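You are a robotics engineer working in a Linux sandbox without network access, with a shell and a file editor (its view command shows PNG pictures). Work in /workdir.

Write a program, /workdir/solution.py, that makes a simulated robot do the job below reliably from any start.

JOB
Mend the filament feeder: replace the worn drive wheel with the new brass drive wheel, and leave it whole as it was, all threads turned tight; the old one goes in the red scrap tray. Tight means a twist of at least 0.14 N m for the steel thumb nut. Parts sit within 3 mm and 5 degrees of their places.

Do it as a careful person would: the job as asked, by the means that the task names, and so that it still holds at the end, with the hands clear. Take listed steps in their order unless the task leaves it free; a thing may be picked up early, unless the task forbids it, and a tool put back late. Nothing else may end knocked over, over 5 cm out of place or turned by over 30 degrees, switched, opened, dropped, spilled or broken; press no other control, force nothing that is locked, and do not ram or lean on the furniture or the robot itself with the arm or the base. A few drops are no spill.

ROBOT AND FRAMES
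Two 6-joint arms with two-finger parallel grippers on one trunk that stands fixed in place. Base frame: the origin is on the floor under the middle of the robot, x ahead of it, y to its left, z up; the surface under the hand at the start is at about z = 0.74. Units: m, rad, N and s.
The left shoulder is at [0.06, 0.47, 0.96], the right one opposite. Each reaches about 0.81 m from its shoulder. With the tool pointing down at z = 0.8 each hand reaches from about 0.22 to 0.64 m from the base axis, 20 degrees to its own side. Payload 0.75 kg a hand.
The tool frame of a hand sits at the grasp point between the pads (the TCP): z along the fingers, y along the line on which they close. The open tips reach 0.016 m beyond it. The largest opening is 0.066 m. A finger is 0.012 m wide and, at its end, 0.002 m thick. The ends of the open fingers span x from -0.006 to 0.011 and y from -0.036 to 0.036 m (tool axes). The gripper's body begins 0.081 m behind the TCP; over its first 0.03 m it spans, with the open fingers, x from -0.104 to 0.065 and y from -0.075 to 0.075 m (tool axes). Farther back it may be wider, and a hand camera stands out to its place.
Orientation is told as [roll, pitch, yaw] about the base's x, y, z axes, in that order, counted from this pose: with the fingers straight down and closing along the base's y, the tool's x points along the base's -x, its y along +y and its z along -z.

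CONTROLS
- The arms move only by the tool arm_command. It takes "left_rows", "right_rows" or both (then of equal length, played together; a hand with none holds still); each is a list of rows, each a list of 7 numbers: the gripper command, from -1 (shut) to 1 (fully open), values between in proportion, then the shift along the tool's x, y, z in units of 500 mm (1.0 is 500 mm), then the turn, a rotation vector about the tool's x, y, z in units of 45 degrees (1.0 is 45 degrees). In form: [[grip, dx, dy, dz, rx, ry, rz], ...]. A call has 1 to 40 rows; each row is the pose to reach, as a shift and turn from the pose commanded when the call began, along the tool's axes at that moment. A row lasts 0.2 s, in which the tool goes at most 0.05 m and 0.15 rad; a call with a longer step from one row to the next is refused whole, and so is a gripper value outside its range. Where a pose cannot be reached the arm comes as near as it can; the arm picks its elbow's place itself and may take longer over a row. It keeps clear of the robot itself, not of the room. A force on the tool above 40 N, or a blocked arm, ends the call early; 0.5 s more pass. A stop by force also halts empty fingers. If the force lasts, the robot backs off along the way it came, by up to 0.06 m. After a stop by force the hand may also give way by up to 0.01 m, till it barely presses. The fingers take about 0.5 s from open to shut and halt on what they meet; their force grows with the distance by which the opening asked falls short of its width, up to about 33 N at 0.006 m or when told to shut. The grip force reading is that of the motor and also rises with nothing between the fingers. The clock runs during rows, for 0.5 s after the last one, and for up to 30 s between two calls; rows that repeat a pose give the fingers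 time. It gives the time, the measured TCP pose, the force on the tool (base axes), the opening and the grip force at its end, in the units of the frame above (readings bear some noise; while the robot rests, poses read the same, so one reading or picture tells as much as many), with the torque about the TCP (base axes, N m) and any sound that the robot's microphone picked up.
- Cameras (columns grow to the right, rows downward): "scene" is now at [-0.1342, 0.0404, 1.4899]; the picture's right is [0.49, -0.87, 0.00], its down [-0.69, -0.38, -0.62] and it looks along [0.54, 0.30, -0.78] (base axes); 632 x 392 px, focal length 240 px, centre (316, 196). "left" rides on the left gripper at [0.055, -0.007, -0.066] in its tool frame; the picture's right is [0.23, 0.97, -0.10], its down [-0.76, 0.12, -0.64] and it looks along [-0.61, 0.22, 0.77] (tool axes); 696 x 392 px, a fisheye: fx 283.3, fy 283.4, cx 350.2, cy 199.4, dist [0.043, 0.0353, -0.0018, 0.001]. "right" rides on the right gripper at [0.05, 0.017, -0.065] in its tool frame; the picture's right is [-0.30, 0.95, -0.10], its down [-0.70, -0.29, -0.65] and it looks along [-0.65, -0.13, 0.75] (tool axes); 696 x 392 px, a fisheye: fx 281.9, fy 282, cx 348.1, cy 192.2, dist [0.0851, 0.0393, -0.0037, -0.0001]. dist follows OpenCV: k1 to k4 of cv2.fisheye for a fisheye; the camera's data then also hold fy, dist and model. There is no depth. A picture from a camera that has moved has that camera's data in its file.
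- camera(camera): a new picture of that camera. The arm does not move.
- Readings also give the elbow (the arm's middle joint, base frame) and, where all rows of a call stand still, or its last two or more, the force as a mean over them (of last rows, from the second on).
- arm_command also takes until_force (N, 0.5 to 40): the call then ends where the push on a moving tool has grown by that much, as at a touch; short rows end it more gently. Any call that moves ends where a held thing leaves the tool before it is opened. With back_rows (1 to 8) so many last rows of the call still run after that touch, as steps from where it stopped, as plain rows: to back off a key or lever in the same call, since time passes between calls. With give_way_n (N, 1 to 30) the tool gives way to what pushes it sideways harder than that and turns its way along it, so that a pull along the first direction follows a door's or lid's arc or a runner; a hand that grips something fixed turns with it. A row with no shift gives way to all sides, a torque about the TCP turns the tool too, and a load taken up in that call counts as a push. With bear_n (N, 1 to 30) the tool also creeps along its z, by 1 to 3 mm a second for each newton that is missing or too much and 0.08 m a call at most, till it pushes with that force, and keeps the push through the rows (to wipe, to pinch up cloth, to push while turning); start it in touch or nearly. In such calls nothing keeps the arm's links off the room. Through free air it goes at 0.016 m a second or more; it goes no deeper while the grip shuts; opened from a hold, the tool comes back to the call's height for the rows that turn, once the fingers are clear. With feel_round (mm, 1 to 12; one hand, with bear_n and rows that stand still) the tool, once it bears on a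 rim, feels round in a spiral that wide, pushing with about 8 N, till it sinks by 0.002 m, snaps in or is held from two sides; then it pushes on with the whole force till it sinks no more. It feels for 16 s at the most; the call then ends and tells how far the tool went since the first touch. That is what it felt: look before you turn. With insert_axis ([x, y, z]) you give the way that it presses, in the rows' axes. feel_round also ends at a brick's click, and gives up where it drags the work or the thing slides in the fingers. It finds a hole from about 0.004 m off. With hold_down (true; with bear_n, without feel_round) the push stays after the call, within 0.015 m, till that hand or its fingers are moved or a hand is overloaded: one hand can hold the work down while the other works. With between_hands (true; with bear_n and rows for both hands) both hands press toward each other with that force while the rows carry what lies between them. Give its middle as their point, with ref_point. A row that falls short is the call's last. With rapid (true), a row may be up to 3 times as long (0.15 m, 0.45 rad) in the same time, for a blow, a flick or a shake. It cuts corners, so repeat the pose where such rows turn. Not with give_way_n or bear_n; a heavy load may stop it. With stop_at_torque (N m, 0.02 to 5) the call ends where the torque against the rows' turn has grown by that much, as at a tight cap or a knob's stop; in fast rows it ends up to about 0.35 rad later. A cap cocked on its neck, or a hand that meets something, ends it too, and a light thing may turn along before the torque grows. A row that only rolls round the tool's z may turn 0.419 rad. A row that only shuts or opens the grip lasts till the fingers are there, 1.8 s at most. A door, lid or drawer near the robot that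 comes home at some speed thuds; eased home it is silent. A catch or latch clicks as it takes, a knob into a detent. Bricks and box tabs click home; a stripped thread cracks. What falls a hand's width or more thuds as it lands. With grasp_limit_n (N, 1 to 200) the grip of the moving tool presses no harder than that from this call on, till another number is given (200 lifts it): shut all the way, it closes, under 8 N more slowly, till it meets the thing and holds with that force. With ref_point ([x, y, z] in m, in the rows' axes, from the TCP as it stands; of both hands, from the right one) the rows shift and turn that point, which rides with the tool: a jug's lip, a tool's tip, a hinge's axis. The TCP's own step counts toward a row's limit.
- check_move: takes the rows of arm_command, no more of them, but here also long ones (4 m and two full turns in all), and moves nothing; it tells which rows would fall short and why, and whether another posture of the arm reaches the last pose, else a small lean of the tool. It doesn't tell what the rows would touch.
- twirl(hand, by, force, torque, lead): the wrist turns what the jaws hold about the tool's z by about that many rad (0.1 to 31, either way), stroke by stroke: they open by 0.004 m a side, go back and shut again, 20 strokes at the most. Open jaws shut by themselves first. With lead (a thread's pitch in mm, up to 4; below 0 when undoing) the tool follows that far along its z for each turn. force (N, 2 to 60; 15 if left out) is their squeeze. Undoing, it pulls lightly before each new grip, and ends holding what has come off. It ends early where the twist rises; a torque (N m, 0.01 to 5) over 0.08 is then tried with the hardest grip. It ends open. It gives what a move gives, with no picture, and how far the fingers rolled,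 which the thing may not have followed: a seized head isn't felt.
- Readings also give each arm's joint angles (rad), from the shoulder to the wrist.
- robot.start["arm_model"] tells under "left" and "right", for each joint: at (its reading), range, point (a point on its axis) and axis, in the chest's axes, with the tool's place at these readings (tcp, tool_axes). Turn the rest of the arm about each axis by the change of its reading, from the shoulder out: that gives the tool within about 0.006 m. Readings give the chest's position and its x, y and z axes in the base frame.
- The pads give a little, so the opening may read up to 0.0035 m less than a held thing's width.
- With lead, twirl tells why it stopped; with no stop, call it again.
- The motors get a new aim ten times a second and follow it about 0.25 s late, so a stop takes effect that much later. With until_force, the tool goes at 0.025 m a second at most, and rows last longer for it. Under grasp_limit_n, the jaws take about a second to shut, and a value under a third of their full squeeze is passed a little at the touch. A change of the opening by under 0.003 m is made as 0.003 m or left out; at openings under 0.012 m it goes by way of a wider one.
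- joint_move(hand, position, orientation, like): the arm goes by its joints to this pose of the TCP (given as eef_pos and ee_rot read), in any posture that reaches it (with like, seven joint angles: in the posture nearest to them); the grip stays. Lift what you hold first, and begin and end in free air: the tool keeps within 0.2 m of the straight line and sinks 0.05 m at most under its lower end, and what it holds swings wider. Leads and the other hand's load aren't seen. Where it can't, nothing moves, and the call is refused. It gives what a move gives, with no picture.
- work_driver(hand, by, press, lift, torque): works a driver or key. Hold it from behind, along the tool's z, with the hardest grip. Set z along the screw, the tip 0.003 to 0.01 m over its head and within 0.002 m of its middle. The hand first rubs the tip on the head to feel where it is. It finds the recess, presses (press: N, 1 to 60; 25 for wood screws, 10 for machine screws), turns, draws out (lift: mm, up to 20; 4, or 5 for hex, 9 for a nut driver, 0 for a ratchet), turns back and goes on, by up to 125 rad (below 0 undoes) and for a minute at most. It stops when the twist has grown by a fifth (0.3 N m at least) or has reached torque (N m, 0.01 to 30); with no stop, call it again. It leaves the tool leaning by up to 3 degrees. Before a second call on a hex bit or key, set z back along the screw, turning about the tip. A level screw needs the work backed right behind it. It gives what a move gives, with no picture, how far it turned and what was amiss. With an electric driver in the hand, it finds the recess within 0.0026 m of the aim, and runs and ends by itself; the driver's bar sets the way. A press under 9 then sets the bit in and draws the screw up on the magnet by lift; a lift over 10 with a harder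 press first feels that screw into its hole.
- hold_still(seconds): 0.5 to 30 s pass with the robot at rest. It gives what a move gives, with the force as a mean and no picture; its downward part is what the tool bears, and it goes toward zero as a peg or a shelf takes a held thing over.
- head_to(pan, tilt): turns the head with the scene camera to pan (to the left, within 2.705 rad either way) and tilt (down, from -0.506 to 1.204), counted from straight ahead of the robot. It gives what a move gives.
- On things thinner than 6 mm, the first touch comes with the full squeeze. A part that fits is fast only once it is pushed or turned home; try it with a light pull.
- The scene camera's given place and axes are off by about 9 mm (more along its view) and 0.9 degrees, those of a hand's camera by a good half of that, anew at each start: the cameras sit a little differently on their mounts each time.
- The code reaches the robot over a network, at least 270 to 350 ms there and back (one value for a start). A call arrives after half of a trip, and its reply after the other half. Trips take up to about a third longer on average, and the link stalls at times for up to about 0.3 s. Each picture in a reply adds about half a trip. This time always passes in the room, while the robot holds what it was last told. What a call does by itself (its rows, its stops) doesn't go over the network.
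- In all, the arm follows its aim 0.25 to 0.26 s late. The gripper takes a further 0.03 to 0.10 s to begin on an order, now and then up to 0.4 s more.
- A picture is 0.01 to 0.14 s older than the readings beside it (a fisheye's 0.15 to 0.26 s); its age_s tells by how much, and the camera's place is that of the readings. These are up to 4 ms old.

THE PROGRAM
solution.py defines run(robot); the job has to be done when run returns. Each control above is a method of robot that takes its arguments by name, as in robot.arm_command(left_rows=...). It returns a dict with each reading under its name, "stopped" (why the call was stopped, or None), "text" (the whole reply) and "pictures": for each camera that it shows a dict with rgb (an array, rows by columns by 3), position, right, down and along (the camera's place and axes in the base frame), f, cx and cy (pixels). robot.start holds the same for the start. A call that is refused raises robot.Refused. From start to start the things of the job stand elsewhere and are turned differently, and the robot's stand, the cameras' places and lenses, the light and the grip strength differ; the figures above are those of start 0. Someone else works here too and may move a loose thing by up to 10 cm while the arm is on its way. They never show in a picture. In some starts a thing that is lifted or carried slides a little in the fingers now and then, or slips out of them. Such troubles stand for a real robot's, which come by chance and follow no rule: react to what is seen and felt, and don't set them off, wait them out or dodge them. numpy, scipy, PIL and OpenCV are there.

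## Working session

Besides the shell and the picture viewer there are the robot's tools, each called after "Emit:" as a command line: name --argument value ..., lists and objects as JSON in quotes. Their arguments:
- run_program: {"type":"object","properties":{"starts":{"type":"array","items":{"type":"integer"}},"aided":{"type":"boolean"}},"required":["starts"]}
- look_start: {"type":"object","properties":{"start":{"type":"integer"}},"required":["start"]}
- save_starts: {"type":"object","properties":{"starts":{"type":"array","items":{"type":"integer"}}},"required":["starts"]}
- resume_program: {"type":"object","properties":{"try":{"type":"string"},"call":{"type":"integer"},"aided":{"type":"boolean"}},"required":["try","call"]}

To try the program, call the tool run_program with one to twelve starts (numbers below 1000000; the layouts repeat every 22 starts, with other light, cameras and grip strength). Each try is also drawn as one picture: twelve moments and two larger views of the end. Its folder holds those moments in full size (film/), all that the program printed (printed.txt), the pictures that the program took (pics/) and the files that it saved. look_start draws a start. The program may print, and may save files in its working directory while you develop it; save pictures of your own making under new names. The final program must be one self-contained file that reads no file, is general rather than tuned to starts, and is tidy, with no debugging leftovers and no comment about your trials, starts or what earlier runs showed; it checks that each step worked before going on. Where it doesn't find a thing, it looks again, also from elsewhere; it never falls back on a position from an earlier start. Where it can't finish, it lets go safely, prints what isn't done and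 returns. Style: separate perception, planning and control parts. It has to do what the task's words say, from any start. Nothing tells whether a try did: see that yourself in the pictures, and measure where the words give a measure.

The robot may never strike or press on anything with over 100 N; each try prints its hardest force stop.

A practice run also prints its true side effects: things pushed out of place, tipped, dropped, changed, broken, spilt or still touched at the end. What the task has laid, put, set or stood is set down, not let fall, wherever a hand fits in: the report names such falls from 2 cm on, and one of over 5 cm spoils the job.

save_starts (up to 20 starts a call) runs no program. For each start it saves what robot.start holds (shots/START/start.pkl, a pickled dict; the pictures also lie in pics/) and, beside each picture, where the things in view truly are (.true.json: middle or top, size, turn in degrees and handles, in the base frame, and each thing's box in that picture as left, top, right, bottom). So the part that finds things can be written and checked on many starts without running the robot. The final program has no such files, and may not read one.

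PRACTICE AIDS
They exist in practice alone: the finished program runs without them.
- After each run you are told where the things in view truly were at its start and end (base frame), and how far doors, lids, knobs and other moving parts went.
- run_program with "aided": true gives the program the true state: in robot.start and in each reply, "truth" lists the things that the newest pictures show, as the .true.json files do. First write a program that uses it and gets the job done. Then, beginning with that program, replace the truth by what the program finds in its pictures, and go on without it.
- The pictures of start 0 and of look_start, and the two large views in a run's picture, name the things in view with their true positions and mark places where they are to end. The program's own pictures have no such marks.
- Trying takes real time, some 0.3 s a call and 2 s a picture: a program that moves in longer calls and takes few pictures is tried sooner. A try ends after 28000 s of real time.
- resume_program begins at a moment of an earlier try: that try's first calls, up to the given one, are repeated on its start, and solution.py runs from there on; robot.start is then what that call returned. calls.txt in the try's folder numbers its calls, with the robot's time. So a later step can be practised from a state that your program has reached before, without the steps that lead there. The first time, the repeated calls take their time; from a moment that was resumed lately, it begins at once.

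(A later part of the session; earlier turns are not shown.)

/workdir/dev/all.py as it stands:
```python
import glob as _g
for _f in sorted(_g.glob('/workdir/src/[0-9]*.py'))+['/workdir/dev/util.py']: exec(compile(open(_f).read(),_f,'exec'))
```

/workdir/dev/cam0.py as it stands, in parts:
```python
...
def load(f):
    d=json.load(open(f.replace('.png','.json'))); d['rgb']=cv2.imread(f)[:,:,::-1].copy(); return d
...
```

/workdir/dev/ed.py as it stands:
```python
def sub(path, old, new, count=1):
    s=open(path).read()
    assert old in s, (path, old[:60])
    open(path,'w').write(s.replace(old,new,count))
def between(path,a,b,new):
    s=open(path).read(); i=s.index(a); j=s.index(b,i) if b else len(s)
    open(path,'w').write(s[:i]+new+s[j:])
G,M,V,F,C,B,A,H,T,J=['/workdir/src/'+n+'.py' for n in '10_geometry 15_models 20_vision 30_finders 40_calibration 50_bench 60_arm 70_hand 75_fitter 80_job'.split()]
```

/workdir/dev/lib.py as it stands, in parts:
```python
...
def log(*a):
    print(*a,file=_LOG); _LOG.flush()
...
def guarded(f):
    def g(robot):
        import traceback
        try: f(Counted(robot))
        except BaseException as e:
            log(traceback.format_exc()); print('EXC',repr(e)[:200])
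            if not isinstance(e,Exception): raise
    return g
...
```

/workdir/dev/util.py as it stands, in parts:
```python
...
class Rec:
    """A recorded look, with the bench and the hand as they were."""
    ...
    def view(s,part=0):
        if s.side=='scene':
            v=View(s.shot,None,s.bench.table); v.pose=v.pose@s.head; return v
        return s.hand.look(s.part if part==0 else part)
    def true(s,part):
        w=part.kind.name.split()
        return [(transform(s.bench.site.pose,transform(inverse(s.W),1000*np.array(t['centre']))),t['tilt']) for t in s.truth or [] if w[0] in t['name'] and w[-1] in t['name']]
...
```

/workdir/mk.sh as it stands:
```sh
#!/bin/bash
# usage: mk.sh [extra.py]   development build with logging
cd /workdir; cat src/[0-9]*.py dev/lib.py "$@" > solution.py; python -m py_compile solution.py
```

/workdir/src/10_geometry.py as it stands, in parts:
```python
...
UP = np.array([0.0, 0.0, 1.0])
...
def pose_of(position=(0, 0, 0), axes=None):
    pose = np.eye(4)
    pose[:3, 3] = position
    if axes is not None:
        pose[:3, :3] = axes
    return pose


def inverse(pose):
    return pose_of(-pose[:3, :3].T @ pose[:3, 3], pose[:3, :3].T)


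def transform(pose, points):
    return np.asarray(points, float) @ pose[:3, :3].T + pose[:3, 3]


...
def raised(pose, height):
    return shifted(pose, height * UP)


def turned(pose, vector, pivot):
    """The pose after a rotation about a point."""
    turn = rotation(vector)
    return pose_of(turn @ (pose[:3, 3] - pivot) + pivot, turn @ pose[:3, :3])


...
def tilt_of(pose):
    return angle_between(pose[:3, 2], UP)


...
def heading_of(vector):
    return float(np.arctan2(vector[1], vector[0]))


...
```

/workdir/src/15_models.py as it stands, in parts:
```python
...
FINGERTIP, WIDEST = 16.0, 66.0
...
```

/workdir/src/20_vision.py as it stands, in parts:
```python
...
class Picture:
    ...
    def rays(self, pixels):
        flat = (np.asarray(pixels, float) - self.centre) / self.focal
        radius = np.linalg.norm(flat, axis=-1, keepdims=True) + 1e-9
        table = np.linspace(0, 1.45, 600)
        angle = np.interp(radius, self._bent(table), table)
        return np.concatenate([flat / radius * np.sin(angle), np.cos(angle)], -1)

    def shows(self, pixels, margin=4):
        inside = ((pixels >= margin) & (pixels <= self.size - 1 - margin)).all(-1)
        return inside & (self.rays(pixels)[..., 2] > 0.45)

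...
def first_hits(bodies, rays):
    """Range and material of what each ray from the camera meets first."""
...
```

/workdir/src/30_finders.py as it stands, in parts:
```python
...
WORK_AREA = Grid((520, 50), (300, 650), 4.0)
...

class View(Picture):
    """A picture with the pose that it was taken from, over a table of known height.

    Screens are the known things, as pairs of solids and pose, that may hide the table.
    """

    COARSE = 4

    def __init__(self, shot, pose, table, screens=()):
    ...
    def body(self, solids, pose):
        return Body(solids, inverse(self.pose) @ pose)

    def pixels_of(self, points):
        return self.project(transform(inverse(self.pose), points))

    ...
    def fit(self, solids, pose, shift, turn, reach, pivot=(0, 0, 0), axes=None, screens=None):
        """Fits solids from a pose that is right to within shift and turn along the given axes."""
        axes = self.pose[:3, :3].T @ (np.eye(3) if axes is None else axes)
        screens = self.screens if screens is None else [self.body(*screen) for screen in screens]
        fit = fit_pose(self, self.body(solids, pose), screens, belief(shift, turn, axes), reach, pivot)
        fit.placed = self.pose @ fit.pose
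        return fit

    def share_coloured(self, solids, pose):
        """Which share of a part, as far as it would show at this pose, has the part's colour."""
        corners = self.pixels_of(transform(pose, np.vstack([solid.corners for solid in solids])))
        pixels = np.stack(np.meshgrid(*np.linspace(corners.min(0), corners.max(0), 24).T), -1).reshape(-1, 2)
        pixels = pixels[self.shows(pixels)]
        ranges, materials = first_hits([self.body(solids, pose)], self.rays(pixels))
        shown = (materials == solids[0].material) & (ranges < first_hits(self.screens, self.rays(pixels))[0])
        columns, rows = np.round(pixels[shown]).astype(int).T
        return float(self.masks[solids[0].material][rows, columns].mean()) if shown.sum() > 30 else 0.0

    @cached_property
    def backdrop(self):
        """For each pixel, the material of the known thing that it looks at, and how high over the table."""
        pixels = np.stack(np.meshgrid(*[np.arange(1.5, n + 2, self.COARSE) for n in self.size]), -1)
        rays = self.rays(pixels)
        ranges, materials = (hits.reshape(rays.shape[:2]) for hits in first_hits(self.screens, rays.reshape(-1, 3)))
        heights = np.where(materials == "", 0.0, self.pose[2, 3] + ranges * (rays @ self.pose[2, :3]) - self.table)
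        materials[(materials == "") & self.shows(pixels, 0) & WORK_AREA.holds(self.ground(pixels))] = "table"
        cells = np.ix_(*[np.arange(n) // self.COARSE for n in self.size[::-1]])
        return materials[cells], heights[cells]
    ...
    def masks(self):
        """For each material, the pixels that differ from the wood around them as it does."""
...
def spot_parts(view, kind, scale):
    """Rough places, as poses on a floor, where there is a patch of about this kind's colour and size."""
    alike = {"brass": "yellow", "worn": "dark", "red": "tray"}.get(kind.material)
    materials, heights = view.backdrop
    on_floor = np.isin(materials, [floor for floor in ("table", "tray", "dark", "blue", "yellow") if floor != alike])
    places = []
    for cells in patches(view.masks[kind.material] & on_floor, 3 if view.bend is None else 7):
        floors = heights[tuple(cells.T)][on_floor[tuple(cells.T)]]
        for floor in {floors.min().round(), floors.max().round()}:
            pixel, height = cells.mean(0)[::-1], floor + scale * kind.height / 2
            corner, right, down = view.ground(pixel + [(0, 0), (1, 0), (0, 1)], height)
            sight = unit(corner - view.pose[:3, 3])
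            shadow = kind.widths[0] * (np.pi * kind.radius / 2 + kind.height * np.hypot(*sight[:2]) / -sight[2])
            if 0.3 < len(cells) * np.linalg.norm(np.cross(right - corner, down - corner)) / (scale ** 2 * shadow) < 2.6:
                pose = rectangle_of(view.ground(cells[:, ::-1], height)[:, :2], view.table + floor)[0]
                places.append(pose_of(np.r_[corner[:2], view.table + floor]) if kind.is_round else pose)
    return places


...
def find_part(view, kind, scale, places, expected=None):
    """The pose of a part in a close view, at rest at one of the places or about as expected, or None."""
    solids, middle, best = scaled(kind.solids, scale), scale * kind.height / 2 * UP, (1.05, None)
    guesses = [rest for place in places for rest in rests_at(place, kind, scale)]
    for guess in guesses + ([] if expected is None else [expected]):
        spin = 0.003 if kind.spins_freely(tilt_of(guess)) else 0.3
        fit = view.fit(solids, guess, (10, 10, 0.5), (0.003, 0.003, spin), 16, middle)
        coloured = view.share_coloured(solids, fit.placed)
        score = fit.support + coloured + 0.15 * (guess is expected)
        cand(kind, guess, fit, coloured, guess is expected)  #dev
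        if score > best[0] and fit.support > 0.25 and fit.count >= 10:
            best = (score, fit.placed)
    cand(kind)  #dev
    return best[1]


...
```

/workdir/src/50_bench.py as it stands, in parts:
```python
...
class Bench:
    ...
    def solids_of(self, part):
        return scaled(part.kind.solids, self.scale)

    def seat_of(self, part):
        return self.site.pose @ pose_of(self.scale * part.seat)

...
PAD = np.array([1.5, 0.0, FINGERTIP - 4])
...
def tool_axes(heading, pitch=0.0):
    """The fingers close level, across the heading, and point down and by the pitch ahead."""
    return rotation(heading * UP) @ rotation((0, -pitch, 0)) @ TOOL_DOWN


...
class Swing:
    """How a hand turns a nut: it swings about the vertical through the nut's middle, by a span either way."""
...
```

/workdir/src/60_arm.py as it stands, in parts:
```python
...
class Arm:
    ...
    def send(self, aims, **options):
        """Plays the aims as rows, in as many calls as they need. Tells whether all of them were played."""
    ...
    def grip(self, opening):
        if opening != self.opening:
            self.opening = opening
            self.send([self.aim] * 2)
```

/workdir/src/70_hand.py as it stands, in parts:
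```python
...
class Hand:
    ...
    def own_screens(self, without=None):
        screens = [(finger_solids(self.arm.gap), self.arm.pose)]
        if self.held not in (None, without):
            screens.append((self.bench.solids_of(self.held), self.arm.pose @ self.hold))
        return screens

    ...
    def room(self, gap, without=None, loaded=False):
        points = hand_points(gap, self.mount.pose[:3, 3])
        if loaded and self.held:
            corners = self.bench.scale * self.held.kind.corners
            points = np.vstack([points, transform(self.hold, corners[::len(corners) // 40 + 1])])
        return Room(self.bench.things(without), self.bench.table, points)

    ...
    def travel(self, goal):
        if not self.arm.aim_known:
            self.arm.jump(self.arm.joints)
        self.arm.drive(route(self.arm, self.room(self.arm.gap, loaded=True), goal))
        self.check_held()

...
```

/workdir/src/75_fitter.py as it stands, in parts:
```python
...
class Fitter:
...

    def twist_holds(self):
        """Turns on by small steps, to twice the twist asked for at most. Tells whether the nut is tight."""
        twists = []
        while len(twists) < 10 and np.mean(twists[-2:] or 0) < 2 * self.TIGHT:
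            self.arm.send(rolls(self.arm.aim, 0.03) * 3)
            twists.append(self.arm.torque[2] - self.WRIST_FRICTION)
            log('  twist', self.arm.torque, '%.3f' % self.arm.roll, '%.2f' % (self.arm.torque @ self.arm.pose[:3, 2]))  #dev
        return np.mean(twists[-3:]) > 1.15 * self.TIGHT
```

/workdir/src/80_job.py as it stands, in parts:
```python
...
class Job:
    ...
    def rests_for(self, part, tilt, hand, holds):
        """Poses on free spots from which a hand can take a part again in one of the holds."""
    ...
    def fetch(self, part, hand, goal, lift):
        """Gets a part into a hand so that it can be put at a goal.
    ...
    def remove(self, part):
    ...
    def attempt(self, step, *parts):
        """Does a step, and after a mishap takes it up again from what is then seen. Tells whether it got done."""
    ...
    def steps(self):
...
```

```bash
cd /workdir && cat > dev/thold.py <<'E'
exec(open('dev/all.py').read())
import glob,time
VERBOSE=False
rows=[]
for f in sorted(glob.glob(sys.argv[1])):
    d=pickle.load(open(f,'rb'))
    if d['side']=='scene' or d['held'] is None or d['without']!=d['held']: continue
    r=Rec(f); v=r.view(); S=r.bench.solids_of(r.part); tool=r.tool; pivot=transform(inverse(r.hold),PAD)
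    tr=min(r.true(r.part),key=lambda t:np.linalg.norm(t[0]-tool[:3,3]),default=None)
    sc=r.hand.own_screens(r.part)
    f0=v.fit(S,tool@r.hold,(1,.5,.7),(.01,.02,.01),6,pivot,tool[:3,:3],sc)
    fs=[v.fit(S,tool@turned(r.hold,(0,a,0),PAD),(4,.7,4),(.02,.1,.02),25,pivot,tool[:3,:3],sc) for a in (-.4,-.2,0,.2,.4)]
    print(f[5:],r.part.kind.name[:5],'true t',tr and tr[1],'| %.2f/%d t%.0f |'%(f0.support,f0.count,np.degrees(tilt_of(f0.placed))),' '.join('%.2f/%d t%.0f'%(x.support,x.count,np.degrees(tilt_of(x.placed))) for x in fs))
E
python dev/thold.py 'runs/025_start*/v*.pk'
```

```text
025_start7/v017.pk red h true t 0 | 0.82/67 t0 | 0.79/68 t7 0.84/69 t2 0.83/69 t0 0.76/64 t2 0.78/59 t3
025_start7/v019.pk thumb true t 1 | 0.89/56 t0 | 0.87/54 t3 0.89/55 t2 0.89/54 t1 0.90/54 t5 0.86/54 t6
025_start7/v021.pk thumb true t 0 | 0.79/49 t0 | 0.84/52 t2 0.84/51 t2 0.81/50 t1 0.77/48 t3 0.30/15 t27
025_start7/v023.pk cover true t 0 | 0.89/162 t0 | 0.89/162 t0 0.90/163 t0 0.89/162 t0 0.89/162 t0 0.89/161 t0
025_start7/v025.pk white true t 0 | 0.80/83 t0 | 0.45/46 t14 0.81/83 t0 0.80/83 t0 0.75/78 t1 0.73/77 t5
025_start7/v027.pk worn  true t 0 | 0.80/53 t0 | 0.34/17 t23 0.38/18 t19 0.77/51 t1 0.78/51 t1 0.22/14 t14
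025_start7/v029.pk worn  true t 1 | 0.95/82 t1 | 0.59/33 t16 0.79/48 t11 0.96/82 t1 0.99/82 t1 0.66/47 t11
025_start7/v032.pk brass true t 0 | 0.80/67 t1 | 0.57/39 t17 0.58/36 t13 0.81/67 t2 0.80/64 t2 0.65/43 t18
025_start7/v034.pk brass true t 0 | 0.86/59 t1 | 0.59/35 t29 0.90/62 t0 0.83/60 t2 0.84/56 t2 0.76/41 t12
025_start7/v037.pk white true t 0 | 0.85/86 t0 | 0.66/70 t2 0.84/87 t0 0.85/86 t1 0.85/88 t1 0.60/58 t8
025_start7/v043.pk cover true t 0 | 0.90/162 t1 | 0.90/161 t1 0.90/162 t1 0.90/162 t1 0.90/162 t1 0.90/164 t1
025_start7/v046.pk thumb true t 1 | 0.77/49 t1 | 0.47/28 t17 0.86/54 t2 0.83/52 t2 0.73/47 t7 0.70/44 t8
025_start7/v050.pk thumb true t 0 | 0.74/46 t0 | 0.82/51 t2 0.84/54 t2 0.85/53 t1 0.86/55 t0 0.75/48 t5
025_start7/v055.pk red h true t 0 | 0.72/62 t0 | 0.79/69 t16 0.81/65 t7 0.82/65 t2 0.73/60 t0 0.76/57 t3
025_start9/v015.pk red h true t 0 | 0.91/51 t0 | 0.87/55 t10 0.88/56 t4 0.86/49 t2 0.82/46 t1 0.85/45 t4
025_start9/v017.pk thumb true t 2 | 0.84/42 t0 | 0.84/41 t4 0.90/44 t2 0.86/43 t1 0.94/45 t1 0.80/41 t7
025_start9/v019.pk thumb true t 0 | 0.92/46 t0 | 0.47/21 t13 0.90/43 t2 0.90/43 t1 0.94/47 t3 0.57/24 t22
025_start9/v021.pk cover true t 0 | 0.90/145 t1 | 0.66/112 t1 0.89/141 t1 0.89/141 t1 0.89/141 t1 0.60/91 t4
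025_start9/v023.pk white true t 0 | 0.95/84 t0 | 0.93/82 t1 0.91/80 t1 0.92/81 t1 0.92/81 t0 0.71/60 t6
025_start9/v025.pk worn  true t 1 | 0.96/50 t0 | 0.60/27 t30 0.98/53 t1 0.98/53 t0 0.98/50 t1 0.36/16 t19
025_start9/v030.pk worn  true t 0 | 0.96/70 t1 | 0.86/51 t16 0.84/52 t11 0.99/71 t1 0.99/73 t0 0.67/40 t19
025_start9/v036.pk brass true t 99 | 1.00/36 t100 | 0.70/23 t91 0.98/41 t100 0.95/38 t100 0.98/43 t101 0.95/39 t102
025_start9/v038.pk brass true t 20 | 0.86/25 t19 | 0.95/19 t13 0.82/18 t12 0.89/24 t21 0.90/18 t20 0.75/15 t26
025_start9/v040.pk brass true t 18 | 0.62/32 t1 | 0.76/51 t23 0.60/34 t3 0.59/34 t1 0.64/32 t1 0.50/20 t22
025_start9/v041.pk brass true t 19 | 0.67/30 t1 | 0.79/54 t17 0.52/28 t8 0.67/30 t2 0.71/32 t5 0.73/24 t15
025_start9/v042.pk brass true t 19 | 0.67/30 t0 | 0.70/45 t17 0.64/30 t3 0.67/30 t1 0.71/32 t3 0.61/19 t15
025_start9/v043.pk brass true t 19 | 0.71/30 t0 | 0.79/52 t19 0.62/30 t2 0.67/30 t1 0.66/27 t10 0.62/21 t16
025_start9/v044.pk brass true t 20 | 0.72/31 t0 | 0.77/46 t17 0.60/28 t7 0.63/29 t1 0.59/20 t12 0.74/17 t21
025_start9/v045.pk brass true t 21 | 0.74/32 t1 | 0.73/45 t19 0.65/31 t7 0.69/31 t1 0.69/29 t4 0.62/16 t21
025_start9/v046.pk brass true t 21 | 0.72/31 t0 | 0.82/53 t19 0.62/29 t6 0.72/31 t0 0.74/31 t4 0.62/16 t19
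025_start9/v047.pk brass true t 21 | 0.72/31 t0 | 0.70/39 t19 0.70/32 t3 0.67/30 t1 0.73/30 t3 0.66/19 t21
025_start9/v048.pk brass true t 21 | 0.72/31 t0 | 0.73/45 t17 0.65/30 t2 0.67/30 t0 0.60/21 t13 0.74/23 t15
025_start9/v049.pk brass true t 21 | 0.70/30 t0 | 0.80/52 t19 0.68/32 t2 0.70/30 t0 0.78/31 t3 0.53/17 t15
025_start9/v050.pk brass true t 21 | 0.74/31 t0 | 0.78/49 t16 0.69/31 t5 0.68/30 t1 0.73/30 t3 0.72/23 t14
025_start9/v051.pk brass true t 21 | 0.72/31 t0 | 0.76/48 t19 0.66/31 t3 0.70/31 t1 0.74/31 t3 0.64/21 t16
025_start9/v052.pk brass true t 20 | 0.74/31 t0 | 0.69/43 t16 0.74/32 t5 0.68/30 t1 0.67/30 t3 0.73/22 t16
025_start9/v053.pk brass true t 20 | 0.74/31 t0 | 0.77/46 t19 0.73/32 t2 0.67/30 t1 0.74/31 t3 0.68/21 t15
025_start9/v057.pk white true t 0 | 0.97/83 t0 | 0.95/81 t0 0.94/81 t0 0.95/83 t1 0.95/84 t1 0.74/62 t6
025_start9/v063.pk cover true t 0 | 0.89/155 t0 | 0.34/66 t17 0.89/155 t0 0.89/155 t0 0.89/155 t0 0.53/87 t5
025_start9/v066.pk thumb true t 0 | 0.91/43 t1 | 0.83/39 t5 0.84/41 t4 0.90/43 t2 0.78/39 t7 0.78/38 t9
025_start9/v070.pk thumb true t 1 | 0.96/48 t0 | 0.57/29 t16 0.96/52 t1 0.96/49 t1 0.90/46 t0 0.48/21 t25
025_start9/v076.pk red h true t 0 | 0.87/52 t0 | 0.87/58 t10 0.93/63 t6 0.89/55 t2 0.95/53 t1 0.58/25 t25
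```

```bash
cd /workdir && python - <<'E'
exec(open('dev/ed.py').read())
between(F,'    def share_coloured','    @cached_property\n    def backdrop','''    def overlap(self, solids, pose):
        """How well a part at this pose, as far as it would show, coincides with the patch of its colour there."""
        material = solids[0].material
        corners = self.pixels_of(transform(pose, np.vstack([solid.corners for solid in solids])))
        rim = 0.3 * np.ptp(corners, axis=0).min()
        pixels = np.stack(np.meshgrid(*np.linspace(corners.min(0) - rim, corners.max(0) + rim, 32).T), -1)
        pixels = pixels[self.shows(pixels)]
        ranges, materials = first_hits([self.body(solids, pose)], self.rays(pixels))
        shown = (materials == material) & (ranges < first_hits(self.screens, self.rays(pixels))[0])
        cells = tuple(np.round(pixels).astype(int).T[::-1])
        coloured = self.masks[material][cells]
        beside = (materials == "") & np.isin(self.backdrop[0][cells], floors_for(material))
        return (shown & coloured).sum() / max((shown | beside & coloured).sum(), 30)

''')
sub(F,'''class View(Picture):''','''def floors_for(material):
    """The floors against which a part of a material stands out."""
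    alike = {"brass": "yellow", "worn": "dark", "red": "tray"}.get(material)
    return [floor for floor in ("table", "tray", "dark", "blue", "yellow") if floor != alike]


class View(Picture):''')
between(F,'''    alike = {"brass": "yellow", "worn": "dark", "red": "tray"}.get(kind.material)''','    places = []','''    materials, heights = view.backdrop
    on_floor = np.isin(materials, floors_for(kind.material))
''')
sub(F,'view.share_coloured','view.overlap'); sub(T,'view.share_coloured','view.overlap')
between(T,'    def twist_holds',None,'''    def twist_holds(self, swing):
        """Turns on by small steps, to twice the twist asked for at most. Tells whether the nut is tight."""
        arm, twists = self.arm, []
        while len(twists) < 12 and np.mean(twists[-2:] or 0) < 2 * self.TIGHT:
            arm.send([turned(arm.aim, -0.03 * UP, transform(arm.aim, Swing.GRIP))] * 3)
            twists.append(arm.torque[2] - self.WRIST_FRICTION)
            log('  twist', arm.torque, '%.3f' % arm.roll, '%.2f' % (arm.torque @ arm.pose[:3, 2]), arm.force)  #dev
        return np.mean(twists[-3:]) > 1.15 * self.TIGHT
'''.replace(', swing)',')'))
E
cat > dev/e18.py <<'E'
def drops(robot):
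    job=Job(robot); b=job.bench; rng=np.random.default_rng(int(abs(robot.start['left_eef_pos'][0])*1e4))
    for st in job.steps()[:8]:
        if not job.attempt(*st[1:]): return
    job.attempt(job.lay_aside,b.worn); hand=job.fitter.hand
    def drop(part):
        job.fetch(part,hand,b.seat_of(b.knob),20)
        for pose in job.rests_for(part,0,hand,[hand.hold]):
            if b.room[tuple(((pose[:2,3]-WORK_AREA.places[0,0])/4).astype(int))]>125: break
        hand.travel(raised(hand.arm.pose,60))
        tool=pose_of(pose[:3,3]+rng.uniform(70,100)*UP,tool_axes(heading_of(pose[:3,3]-hand.arm.shoulder),rng.uniform(1.0,1.5)))
        hand.travel(tool); hand.arm.grip(WIDEST); hand.held=None; part.place='lost'; part.pose=pose; log('DROPPED',part.kind.name)
    job.ATTEMPTS=2; parts=[b.knob,b.nuts[0],b.nuts[1],b.gear,b.worn,b.new]
    for i in range(4):
        for part in list(parts):
            if not job.attempt(drop,part):
                parts.remove(part); job.attempt(job.stand_clear)
run=guarded(drops)
E
./mk.sh dev/e18.py
```

```text
(no output)
```

Emit:
run_program --starts '[0,2,4,8]' --aided true

```text
start 0: the program ran to its end; ended at 2537 s after 1125 calls; force stops 0; side effects: ff knob on the floor; ff worn was dropped, not set down; picture: runs/026_start0/film.png
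truly, at the start (base frame, m): brass drive wheel middle [0.405, 0.305, 0.751], turned -143.0 degrees; white gear middle [0.479, 0.228, 0.824], turned -83.0 degrees; feeder cover middle [0.479, 0.228, 0.837], turned -83.0 degrees; steel thumb nut middle [0.474, 0.275, 0.848], turned 58.0 degrees; steel thumb nut middle [0.485, 0.18, 0.849], turned 144.0 degrees; red hand wheel middle [0.479, 0.228, 0.849], turned -83.0 degrees; worn drive wheel middle [0.479, 0.228, 0.805], turned -83.0 degrees; scrap top [0.434, 0.068, 0.744], turned -68.0 degrees; red scrap tray middle [0.434, 0.068, 0.752], turned -68.0 degrees; leaflet middle [0.658, 0.133, 0.871], turned -88.0 degrees
truly, at the end (base frame, m): brass drive wheel middle [0.445, 0.443, 0.749], turned -94.0 degrees; white gear middle [0.613, 0.485, 0.757], turned -89.0 degrees; feeder cover middle [0.368, 0.474, 0.744], turned -1.0 degrees; steel thumb nut middle [0.479, 0.393, 0.747], turned 149.0 degrees; worn drive wheel middle [0.565, 0.477, 0.749], turned -146.0 degrees; scrap top [0.434, 0.068, 0.744], turned -68.0 degrees; leaflet middle [0.658, 0.133, 0.871], turned -88.0 degrees; red scrap tray middle [0.434, 0.068, 0.752], turned -68.0 degrees

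start 2: the program ran to its end; ended at 1600 s after 659 calls; force stops 0; side effects: none; picture: runs/026_start2/film.png
truly, at the start (base frame, m): brass drive wheel middle [0.32, -0.109, 0.752], turned 174.0 degrees; white gear middle [0.491, 0.149, 0.823], turned -86.0 degrees; feeder cover middle [0.491, 0.149, 0.836], turned -86.0 degrees; steel thumb nut middle [0.488, 0.195, 0.846], turned -86.0 degrees; steel thumb nut middle [0.494, 0.102, 0.847], turned 133.0 degrees; red hand wheel middle [0.491, 0.149, 0.847], turned -86.0 degrees; worn drive wheel middle [0.491, 0.149, 0.804], turned -86.0 degrees; scrap top [0.39, -0.012, 0.745], turned -102.0 degrees; red scrap tray middle [0.39, -0.012, 0.754], turned -102.0 degrees; leaflet middle [0.709, 0.243, 0.864], turned -87.0 degrees
truly, at the end (base frame, m):

start 4: the program ran to its end; ended at 1428 s after 614 calls; force stops 5, the hardest at 59 N; side effects: ff gear on the floor; picture: runs/026_start4/film.png
truly, at the start (base frame, m): brass drive wheel middle [0.349, 0.005, 0.744], turned -87.0 degrees; feeder cover middle [0.489, 0.171, 0.829], turned -86.0 degrees; steel thumb nut middle [0.486, 0.218, 0.84], turned -86.0 degrees; steel thumb nut middle [0.492, 0.123, 0.84], turned 60.0 degrees; red hand wheel middle [0.489, 0.171, 0.841], turned -86.0 degrees; scrap top [0.49, -0.04, 0.737], turned -101.0 degrees; red scrap tray middle [0.49, -0.04, 0.746], turned -101.0 degrees; leaflet middle [0.674, 0.253, 0.862], turned -82.0 degrees
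truly, at the end (base frame, m):

start 8: the program ran to its end; ended at 2027 s after 855 calls; force stops 2, the hardest at 54 N; side effects: ff worn was dropped, not set down; picture: runs/026_start8/film.png
truly, at the start (base frame, m): brass drive wheel middle [0.341, 0.086, 0.756], turned 87.0 degrees; feeder cover middle [0.508, 0.199, 0.839], turned -85.0 degrees; steel thumb nut middle [0.504, 0.245, 0.849], turned -85.0 degrees; steel thumb nut middle [0.511, 0.153, 0.85], turned 79.0 degrees; red hand wheel middle [0.508, 0.199, 0.85], turned -85.0 degrees; scrap top [0.428, 0.047, 0.749], turned 63.0 degrees; red scrap tray middle [0.428, 0.047, 0.757], turned 63.0 degrees; leaflet middle [0.673, 0.185, 0.871], turned -77.0 degrees
truly, at the end (base frame, m):
```

```bash
cd /workdir && ls && cat mk.sh && wc -l src/*.py dev/*.py && ls runs | tail -20
```

```text
__pycache__
dev
mk.sh
pics
runs
shots
solution.py
src
start0
tab.py
#!/bin/bash
# usage: mk.sh [extra.py]   development build with logging
cd /workdir; cat src/[0-9]*.py dev/lib.py "$@" > solution.py; python -m py_compile solution.py
   167 src/10_geometry.py
   133 src/15_models.py
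   220 src/20_vision.py
   239 src/30_finders.py
    84 src/40_calibration.py
   271 src/50_bench.py
   193 src/60_arm.py
   182 src/70_hand.py
   192 src/75_fitter.py
   317 src/80_job.py
     2 dev/all.py
    22 dev/ba1.py
     6 dev/ba2.py
    26 dev/balib.py
    47 dev/base.py
    10 dev/cam0.py
     9 dev/crop.py
    28 dev/e1.py
    11 dev/e10.py
    18 dev/e11.py
    27 dev/e12.py
    14 dev/e13.py
    18 dev/e14.py
    11 dev/e15.py
    23 dev/e16.py
    10 dev/e17.py
    18 dev/e18.py
    17 dev/e2.py
    11 dev/e3.py
    22 dev/e4.py
    24 dev/e5.py
    16 dev/e6.py
    31 dev/e7.py
    13 dev/e8.py
    15 dev/e9.py
     8 dev/ed.py
    21 dev/err1.py
    47 dev/fitfinger.py
    50 dev/fitparts.py
    13 dev/grid.py
    60 dev/lib.py
    10 dev/mktruth.py
    15 dev/mont.py
   210 dev/old_arm.py
    58 dev/ops.py
    13 dev/plot.py
    28 dev/pm.py
    13 dev/tab2.py
    13 dev/thold.py
    95 dev/util.py
  3101 total
021_start12
021_start2
021_start3
021_start4
021_start5
021_start6
021_start7
021_start8
021_start9
022_start10
022_start12
022_start3
023_start12
024_start6
025_start7
025_start9
026_start0
026_start2
026_start4
026_start8
```

```bash
cd /workdir && cat src/10_geometry.py src/15_models.py
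```

```text
from contextlib import suppress
from functools import cached_property

import cv2
import numpy as np
from scipy.optimize import least_squares
from scipy.spatial.transform import Rotation

UP = np.array([0.0, 0.0, 1.0])
TOOL_DOWN = np.diag([-1.0, 1.0, -1.0])


# ======================================================================================
# Geometry. Lengths are millimetres, angles radians, poses 4 x 4 matrices.
# ======================================================================================

def unit(v):
    v = np.asarray(v, float)
    return v / np.maximum(np.linalg.norm(v, axis=-1, keepdims=True), 1e-12)


def rotation(vector):
    return cv2.Rodrigues(np.array(vector, float))[0]


def rotation_vector(matrix):
    return Rotation.from_matrix(matrix).as_rotvec()


def pose_of(position=(0, 0, 0), axes=None):
    pose = np.eye(4)
    pose[:3, 3] = position
    if axes is not None:
        pose[:3, :3] = axes
    return pose


def inverse(pose):
    return pose_of(-pose[:3, :3].T @ pose[:3, 3], pose[:3, :3].T)


def transform(pose, points):
    return np.asarray(points, float) @ pose[:3, :3].T + pose[:3, 3]


def shifted(pose, shift):
    return pose_of(pose[:3, 3] + shift, pose[:3, :3])


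def raised(pose, height):
    return shifted(pose, height * UP)


def turned(pose, vector, pivot):
    """The pose after a rotation about a point."""
    turn = rotation(vector)
    return pose_of(turn @ (pose[:3, 3] - pivot) + pivot, turn @ pose[:3, :3])


def angle_between(a, b):
    return float(np.arccos(np.clip(unit(a) @ unit(b), -1, 1)))


def tilt_of(pose):
    return angle_between(pose[:3, 2], UP)


def turn_between(a, b):
    """Rotation vector of the shortest turn from direction a to direction b."""
    return unit(np.cross(a, b)) * angle_between(a, b)


def wrapped(angle, period=2 * np.pi):
    return (angle + period / 2) % period - period / 2


def heading_of(vector):
    return float(np.arctan2(vector[1], vector[0]))


def direction(heading):
    return np.array([np.cos(heading), np.sin(heading), 0.0])


def level_distance(a, b):
    return np.linalg.norm((np.asarray(a) - b)[..., :2], axis=-1)


def pose_between(a, b, share):
    turn = rotation_vector(b[:3, :3] @ a[:3, :3].T)
    return pose_of(a[:3, 3] + share * (b[:3, 3] - a[:3, 3]), rotation(share * turn) @ a[:3, :3])


def pose_gap(a, b):
    """Shift and rotation vector that lead from pose a to pose b."""
    return np.r_[b[:3, 3] - a[:3, 3], rotation_vector(b[:3, :3] @ a[:3, :3].T)]


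def distance(a, b):
    """How far apart two poses are, a radian counting as 100 mm."""
    return float(np.linalg.norm(pose_gap(a, b) * [1, 1, 1, 100, 100, 100]))


def poses_along(a, b, step, turn_step=0.11):
    gap = pose_gap(a, b)
    count = max(1, int(np.ceil(max(np.linalg.norm(gap[:3]) / step, np.linalg.norm(gap[3:]) / turn_step))))
    return [pose_between(a, b, (k + 1) / count) for k in range(count)]


class Solid:
    """A convex solid between two rings of corners, each counter-clockwise seen from +z."""

    def __init__(self, low, high, material, traced=True):
        n = len(low)
        self.material, self.traced = material, traced
        self.corners = np.vstack([low, high]).astype(float)
        low, high = self.corners[:n], self.corners[n:]
        i = np.arange(n)
        j = (i + 1) % n
        sides = unit(np.cross(high[j] - low[i], high[i] - low[j]))
        caps = unit([-np.cross(low, low[j]).sum(0), np.cross(high, high[j]).sum(0)])
        self.normals = np.vstack([sides, caps])
        self.offsets = (self.normals @ self.corners.T).max(1)
        self.edges = np.vstack([np.c_[i, j], np.c_[i + n, j + n], np.c_[j, j + n]])
        self.faces = np.vstack([np.c_[i, np.full(n, n)], np.c_[i, np.full(n, n + 1)], np.c_[i, j]])
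        self.middle = self.corners.mean(0)
        self.radius = np.linalg.norm(self.corners - self.middle, axis=1).max()

    def silhouette(self, eye):
        facing = self.normals @ eye > self.offsets
        return self.edges[facing[self.faces[:, 0]] != facing[self.faces[:, 1]]]

    def ranges(self, eye, rays):
        """How far each unit ray from the eye runs before it meets the solid (inf for a miss)."""
        out = np.full(len(rays), np.inf)
        to_middle = self.middle - eye
        near = to_middle @ to_middle - (rays @ to_middle) ** 2 < self.radius ** 2
        if near.any():
            slope = rays[near] @ self.normals.T
            reach = (self.offsets - self.normals @ eye) / np.where(np.abs(slope) < 1e-9, 1e-9, slope)
            enter = np.where(slope < 0, reach, -np.inf).max(1)
            leave = np.where(slope >= 0, reach, np.inf).min(1)
            out[near] = np.where((enter < leave) & (leave > 0), enter, np.inf)
        return out

    def distances(self, points):
        """At least so far is each point from the solid; negative inside it."""
        return (points @ self.normals.T - self.offsets).max(1)


def prism(polygon, bottom, top, material, traced=True):
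    polygon = np.asarray(polygon, float)
    ones = np.ones((len(polygon), 1))
    return Solid(np.hstack([polygon, bottom * ones]), np.hstack([polygon, top * ones]), material, traced)


def box(x, y, z, material, traced=True):
    return prism([(x[0], y[0]), (x[1], y[0]), (x[1], y[1]), (x[0], y[1])], z[0], z[1], material, traced)


def cylinder(radius, z, material, at=(0, 0), traced=True):
    """An upright cylinder or, with a radius for each end, a cone."""
    sides = 16 if np.max(radius) < 5 else 32
    angles = np.arange(sides) * 2 * np.pi / sides
    circle = np.c_[np.cos(angles), np.sin(angles)] / np.cos(np.pi / sides) ** (2 / 3)
    rings = [np.c_[r * circle + at, np.full(sides, height)] for r, height in zip(np.broadcast_to(radius, 2), z)]
    return Solid(*rings, material, traced)


# ======================================================================================
# Models of the feeder, its parts and the hand. The feeder and its parts share one scale,
# which is measured; a part's origin is the middle of its underside.
# ======================================================================================

USUAL_SCALE, USUAL_TABLE = 0.97, 740.0
STUD, PIN_TOP = 48.0, 110.0
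FINGERTIP, WIDEST = 16.0, 66.0


def bore(*faces, at=(0, 0)):
    """The dark mouths of a hole in faces at the given heights."""
    return [cylinder(2.7, (z - 0.05, z + 0.05), "hole", at) for z in faces]


def tube(near, far):
    angles = np.arange(8) * np.pi / 4
    rings = [np.c_[10 + 2 * np.cos(angles), np.full(8, y), 59 - 2 * np.sin(angles)] for y in sorted((near, far))]
    return Solid(*rings, "white")


def scaled(solids, scale, shift=(0, 0, 0), traced=True):
    return [Solid(*np.split((solid.corners + shift) * scale, 2), solid.material, solid.traced and traced)
            for solid in solids]


class Kind:
    """A kind of part, known by the colour of its first solid.

    While it stands upright, the jaws take it at its waist and no lower than its hem. They may close
    on any of its widths. On a level floor it comes to rest at one of its tilts.
    """

    def __init__(self, name, solids, widths, waist, hem=1.0, tilts=(0.0,)):
        self.name, self.solids, self.widths, self.waist, self.hem, self.tilts = name, solids, widths, waist, hem, tilts
        self.material, self.is_round = solids[0].material, len(tilts) > 1
        self.corners = np.vstack([solid.corners for solid in solids if solid.material != "hole"])
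        self.height, self.radius = self.corners[:, 2].max(), np.hypot(*self.corners[:, :2].T).max()

    def resting(self, tilt, scale):
        """Its pose on the floor over the origin, with its top tilted toward x."""
        axes = rotation((0, tilt, 0))
        return pose_of(-scale * np.array([axes[0, 2] * self.height / 2, 0, (self.corners @ axes[2]).min()]), axes)

    def spins_freely(self, tilt):
        return self.is_round and abs(np.sin(tilt)) < 0.1


def drive_wheel(name, material):
    solids = [cylinder(9.0, (1, 9.5), material), cylinder((8.0, 9.0), (0, 1), material),
              cylinder(6.8, (9.5, 21.8), material), cylinder((6.8, 6.2), (21.8, 22.6), material), *bore(0, 22.6)]
    return Kind(name, solids, (14.0, 18.0), 16.0, 11.0, (0.0, 1.72, np.pi))


NEW_WHEEL = drive_wheel("brass drive wheel", "brass")
WORN_WHEEL = drive_wheel("worn drive wheel", "worn")
GEAR = Kind("white gear", [cylinder(17.8, (1.5, 8.8), "white"), cylinder((16.3, 17.8), (0, 1.5), "white"),
                           cylinder(6.5, (8.8, 16.6), "white"), *bore(0, 16.6)],
            (34.5,), 5.2, tilts=(0.0, np.pi / 2, 2.55, np.pi))
NUT = Kind("thumb nut", [cylinder((10.35, 9.9), (13.6, 14.4), "steel"), cylinder(10.35, (4.5, 13.6), "knurl"),
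                         cylinder(6.0, (0, 4.5), "knurl"), *bore(0, 14.4)],
           (21.0,), 8.0, tilts=(0.0, 0.82, np.pi / 2, np.pi))
KNOB = Kind("red hand wheel", [cylinder(13.45, (0, 12.4), "red"), cylinder(14.2, (1.3, 8.7), "red"),
                               cylinder((13.45, 12.6), (12.4, 13.6), "red"), *bore(0)],
            (27.5,), 6.0, tilts=(0.0, np.pi / 2, np.pi))
COVER_OUTLINE = [(59, -11), (59, 11), (25, 25), (-25, 25), (-59, 11), (-59, -11), (-25, -25), (25, -25)]
COVER = Kind("cover", [prism(COVER_OUTLINE, 0, 8, "yellow")] + [bore(8, at=(u, 0))[0] for u in (-STUD, 0, STUD)],
             (50.0,), 4.7, 0.5)

FRAME = [box((-80, 80), (-42, 42), (0, 5), "dark"), box((-59.6, 59.6), (-31.8, 31.8), (46, 54), "blue"),
         box((-44, -1), (-21, 21), (5, 46), "motor", False), cylinder(2.5, (54, PIN_TOP), "pin", traced=False),
         cylinder(5.5, (54, 85), "pin", (-23, 0), False), box((10, 38), (-14, 14), (54, 66), "idler", False)]
for side in (-1, 1):
    FRAME += [cylinder(4.0, (54, 93), "post", (side * STUD, 0)), tube(side * 32, side * 50),
              cylinder(2.5, (93, PIN_TOP), "pin", (side * STUD, 0), False),
              box((5, 15), sorted((side * 16, side * 32)), (54, 63), "blue")]


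class Tray:
    FLOOR, RIM = 4.0, 28.0

    def __init__(self, pose, size):
        self.pose, self.size = pose, size
        x, y = size / 2
        self.solids = [box(sorted((side * x, side * (x - 4))), (-y, y), (0, self.RIM), "red") for side in (1, -1)]
        self.solids += [box((-x, x), sorted((side * y, side * (y - 4))), (0, self.RIM), "red") for side in (1, -1)]
        self.solids += [box((-x, x), (-y, y), (0, self.FLOOR), "tray")]

    def holds(self, point):
        return bool((np.abs(transform(inverse(self.pose), point)[:2]) < self.size / 2 - 5).all())


def leaflet_solids(right, left):
    def ring(front, back, z):
        return np.array([(front, right, z), (back, right, z), (back, left, z), (front, left, z)])

    return [Solid(ring(-8, 220, 0), ring(120, 160, 295), "paper", False)]


def finger_solids(gap):
    def ring(side, left, right, inner, outer, z):
        corners = np.array([(left, inner, z), (right, inner, z), (right, outer, z), (left, outer, z)])
        return ((corners + (0, gap / 2, 0)) * (1, side, 1))[::side]

    solids = []
    for side in (1, -1):
        solids += [Solid(ring(side, -12.2, 14.1, 2.84, 14.84, -14), ring(side, -1.9, 8.0, 0, 1.6, FINGERTIP), "finger"),
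                   Solid(ring(side, -32, 28, 3, 33, -52), ring(side, -12.7, 14.6, 2.5, 15.8, -13), "finger", False)]
    return solids


def block_points(low, high, step):
    """Points on a tapering block whose ends are given as (x from, x to, y from, y to, z)."""
    points, layers = [], int(np.ceil(abs(high[4] - low[4]) / step))
    for layer, (x0, x1, y0, y1, z) in enumerate(np.linspace(low, high, layers + 1)):
        xs, ys = (np.linspace(a, b, int(np.ceil((b - a) / step)) + 1) for a, b in ((x0, x1), (y0, y1)))
        points += [(x, y, z) for x in xs for y in ys if layer in (0, layers) or x in (x0, x1) or y in (y0, y1)]
    return np.array(points)


FINGER_POINTS = np.vstack([block_points((-3, 9, 0, 2, FINGERTIP), (-13, 15, 2, 15, -14), 5),
                           block_points((-13, 15, 2, 15, -14), (-28, 28, 3, 27, -52), 8)])
BODY_POINTS = np.vstack([block_points((-24, 24, -75, 75, -62), (-24, 24, -75, 75, -95), 10),
                         block_points((-106, -40, -24, 24, -81), (-106, -40, -24, 24, -135), 12),
                         block_points((-35, 35, -35, 35, -95), (-55, 55, -55, 55, -230), 35)])
CAMERA_POINTS = block_points((-12, 18, -13, 13, 7), (-12, 18, -13, 13, -18), 8)


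def hand_points(gap, camera):
    finger = FINGER_POINTS + (0, gap / 2, 0)
    return np.vstack([finger, finger * (1, -1, 1), BODY_POINTS, CAMERA_POINTS + camera])
```

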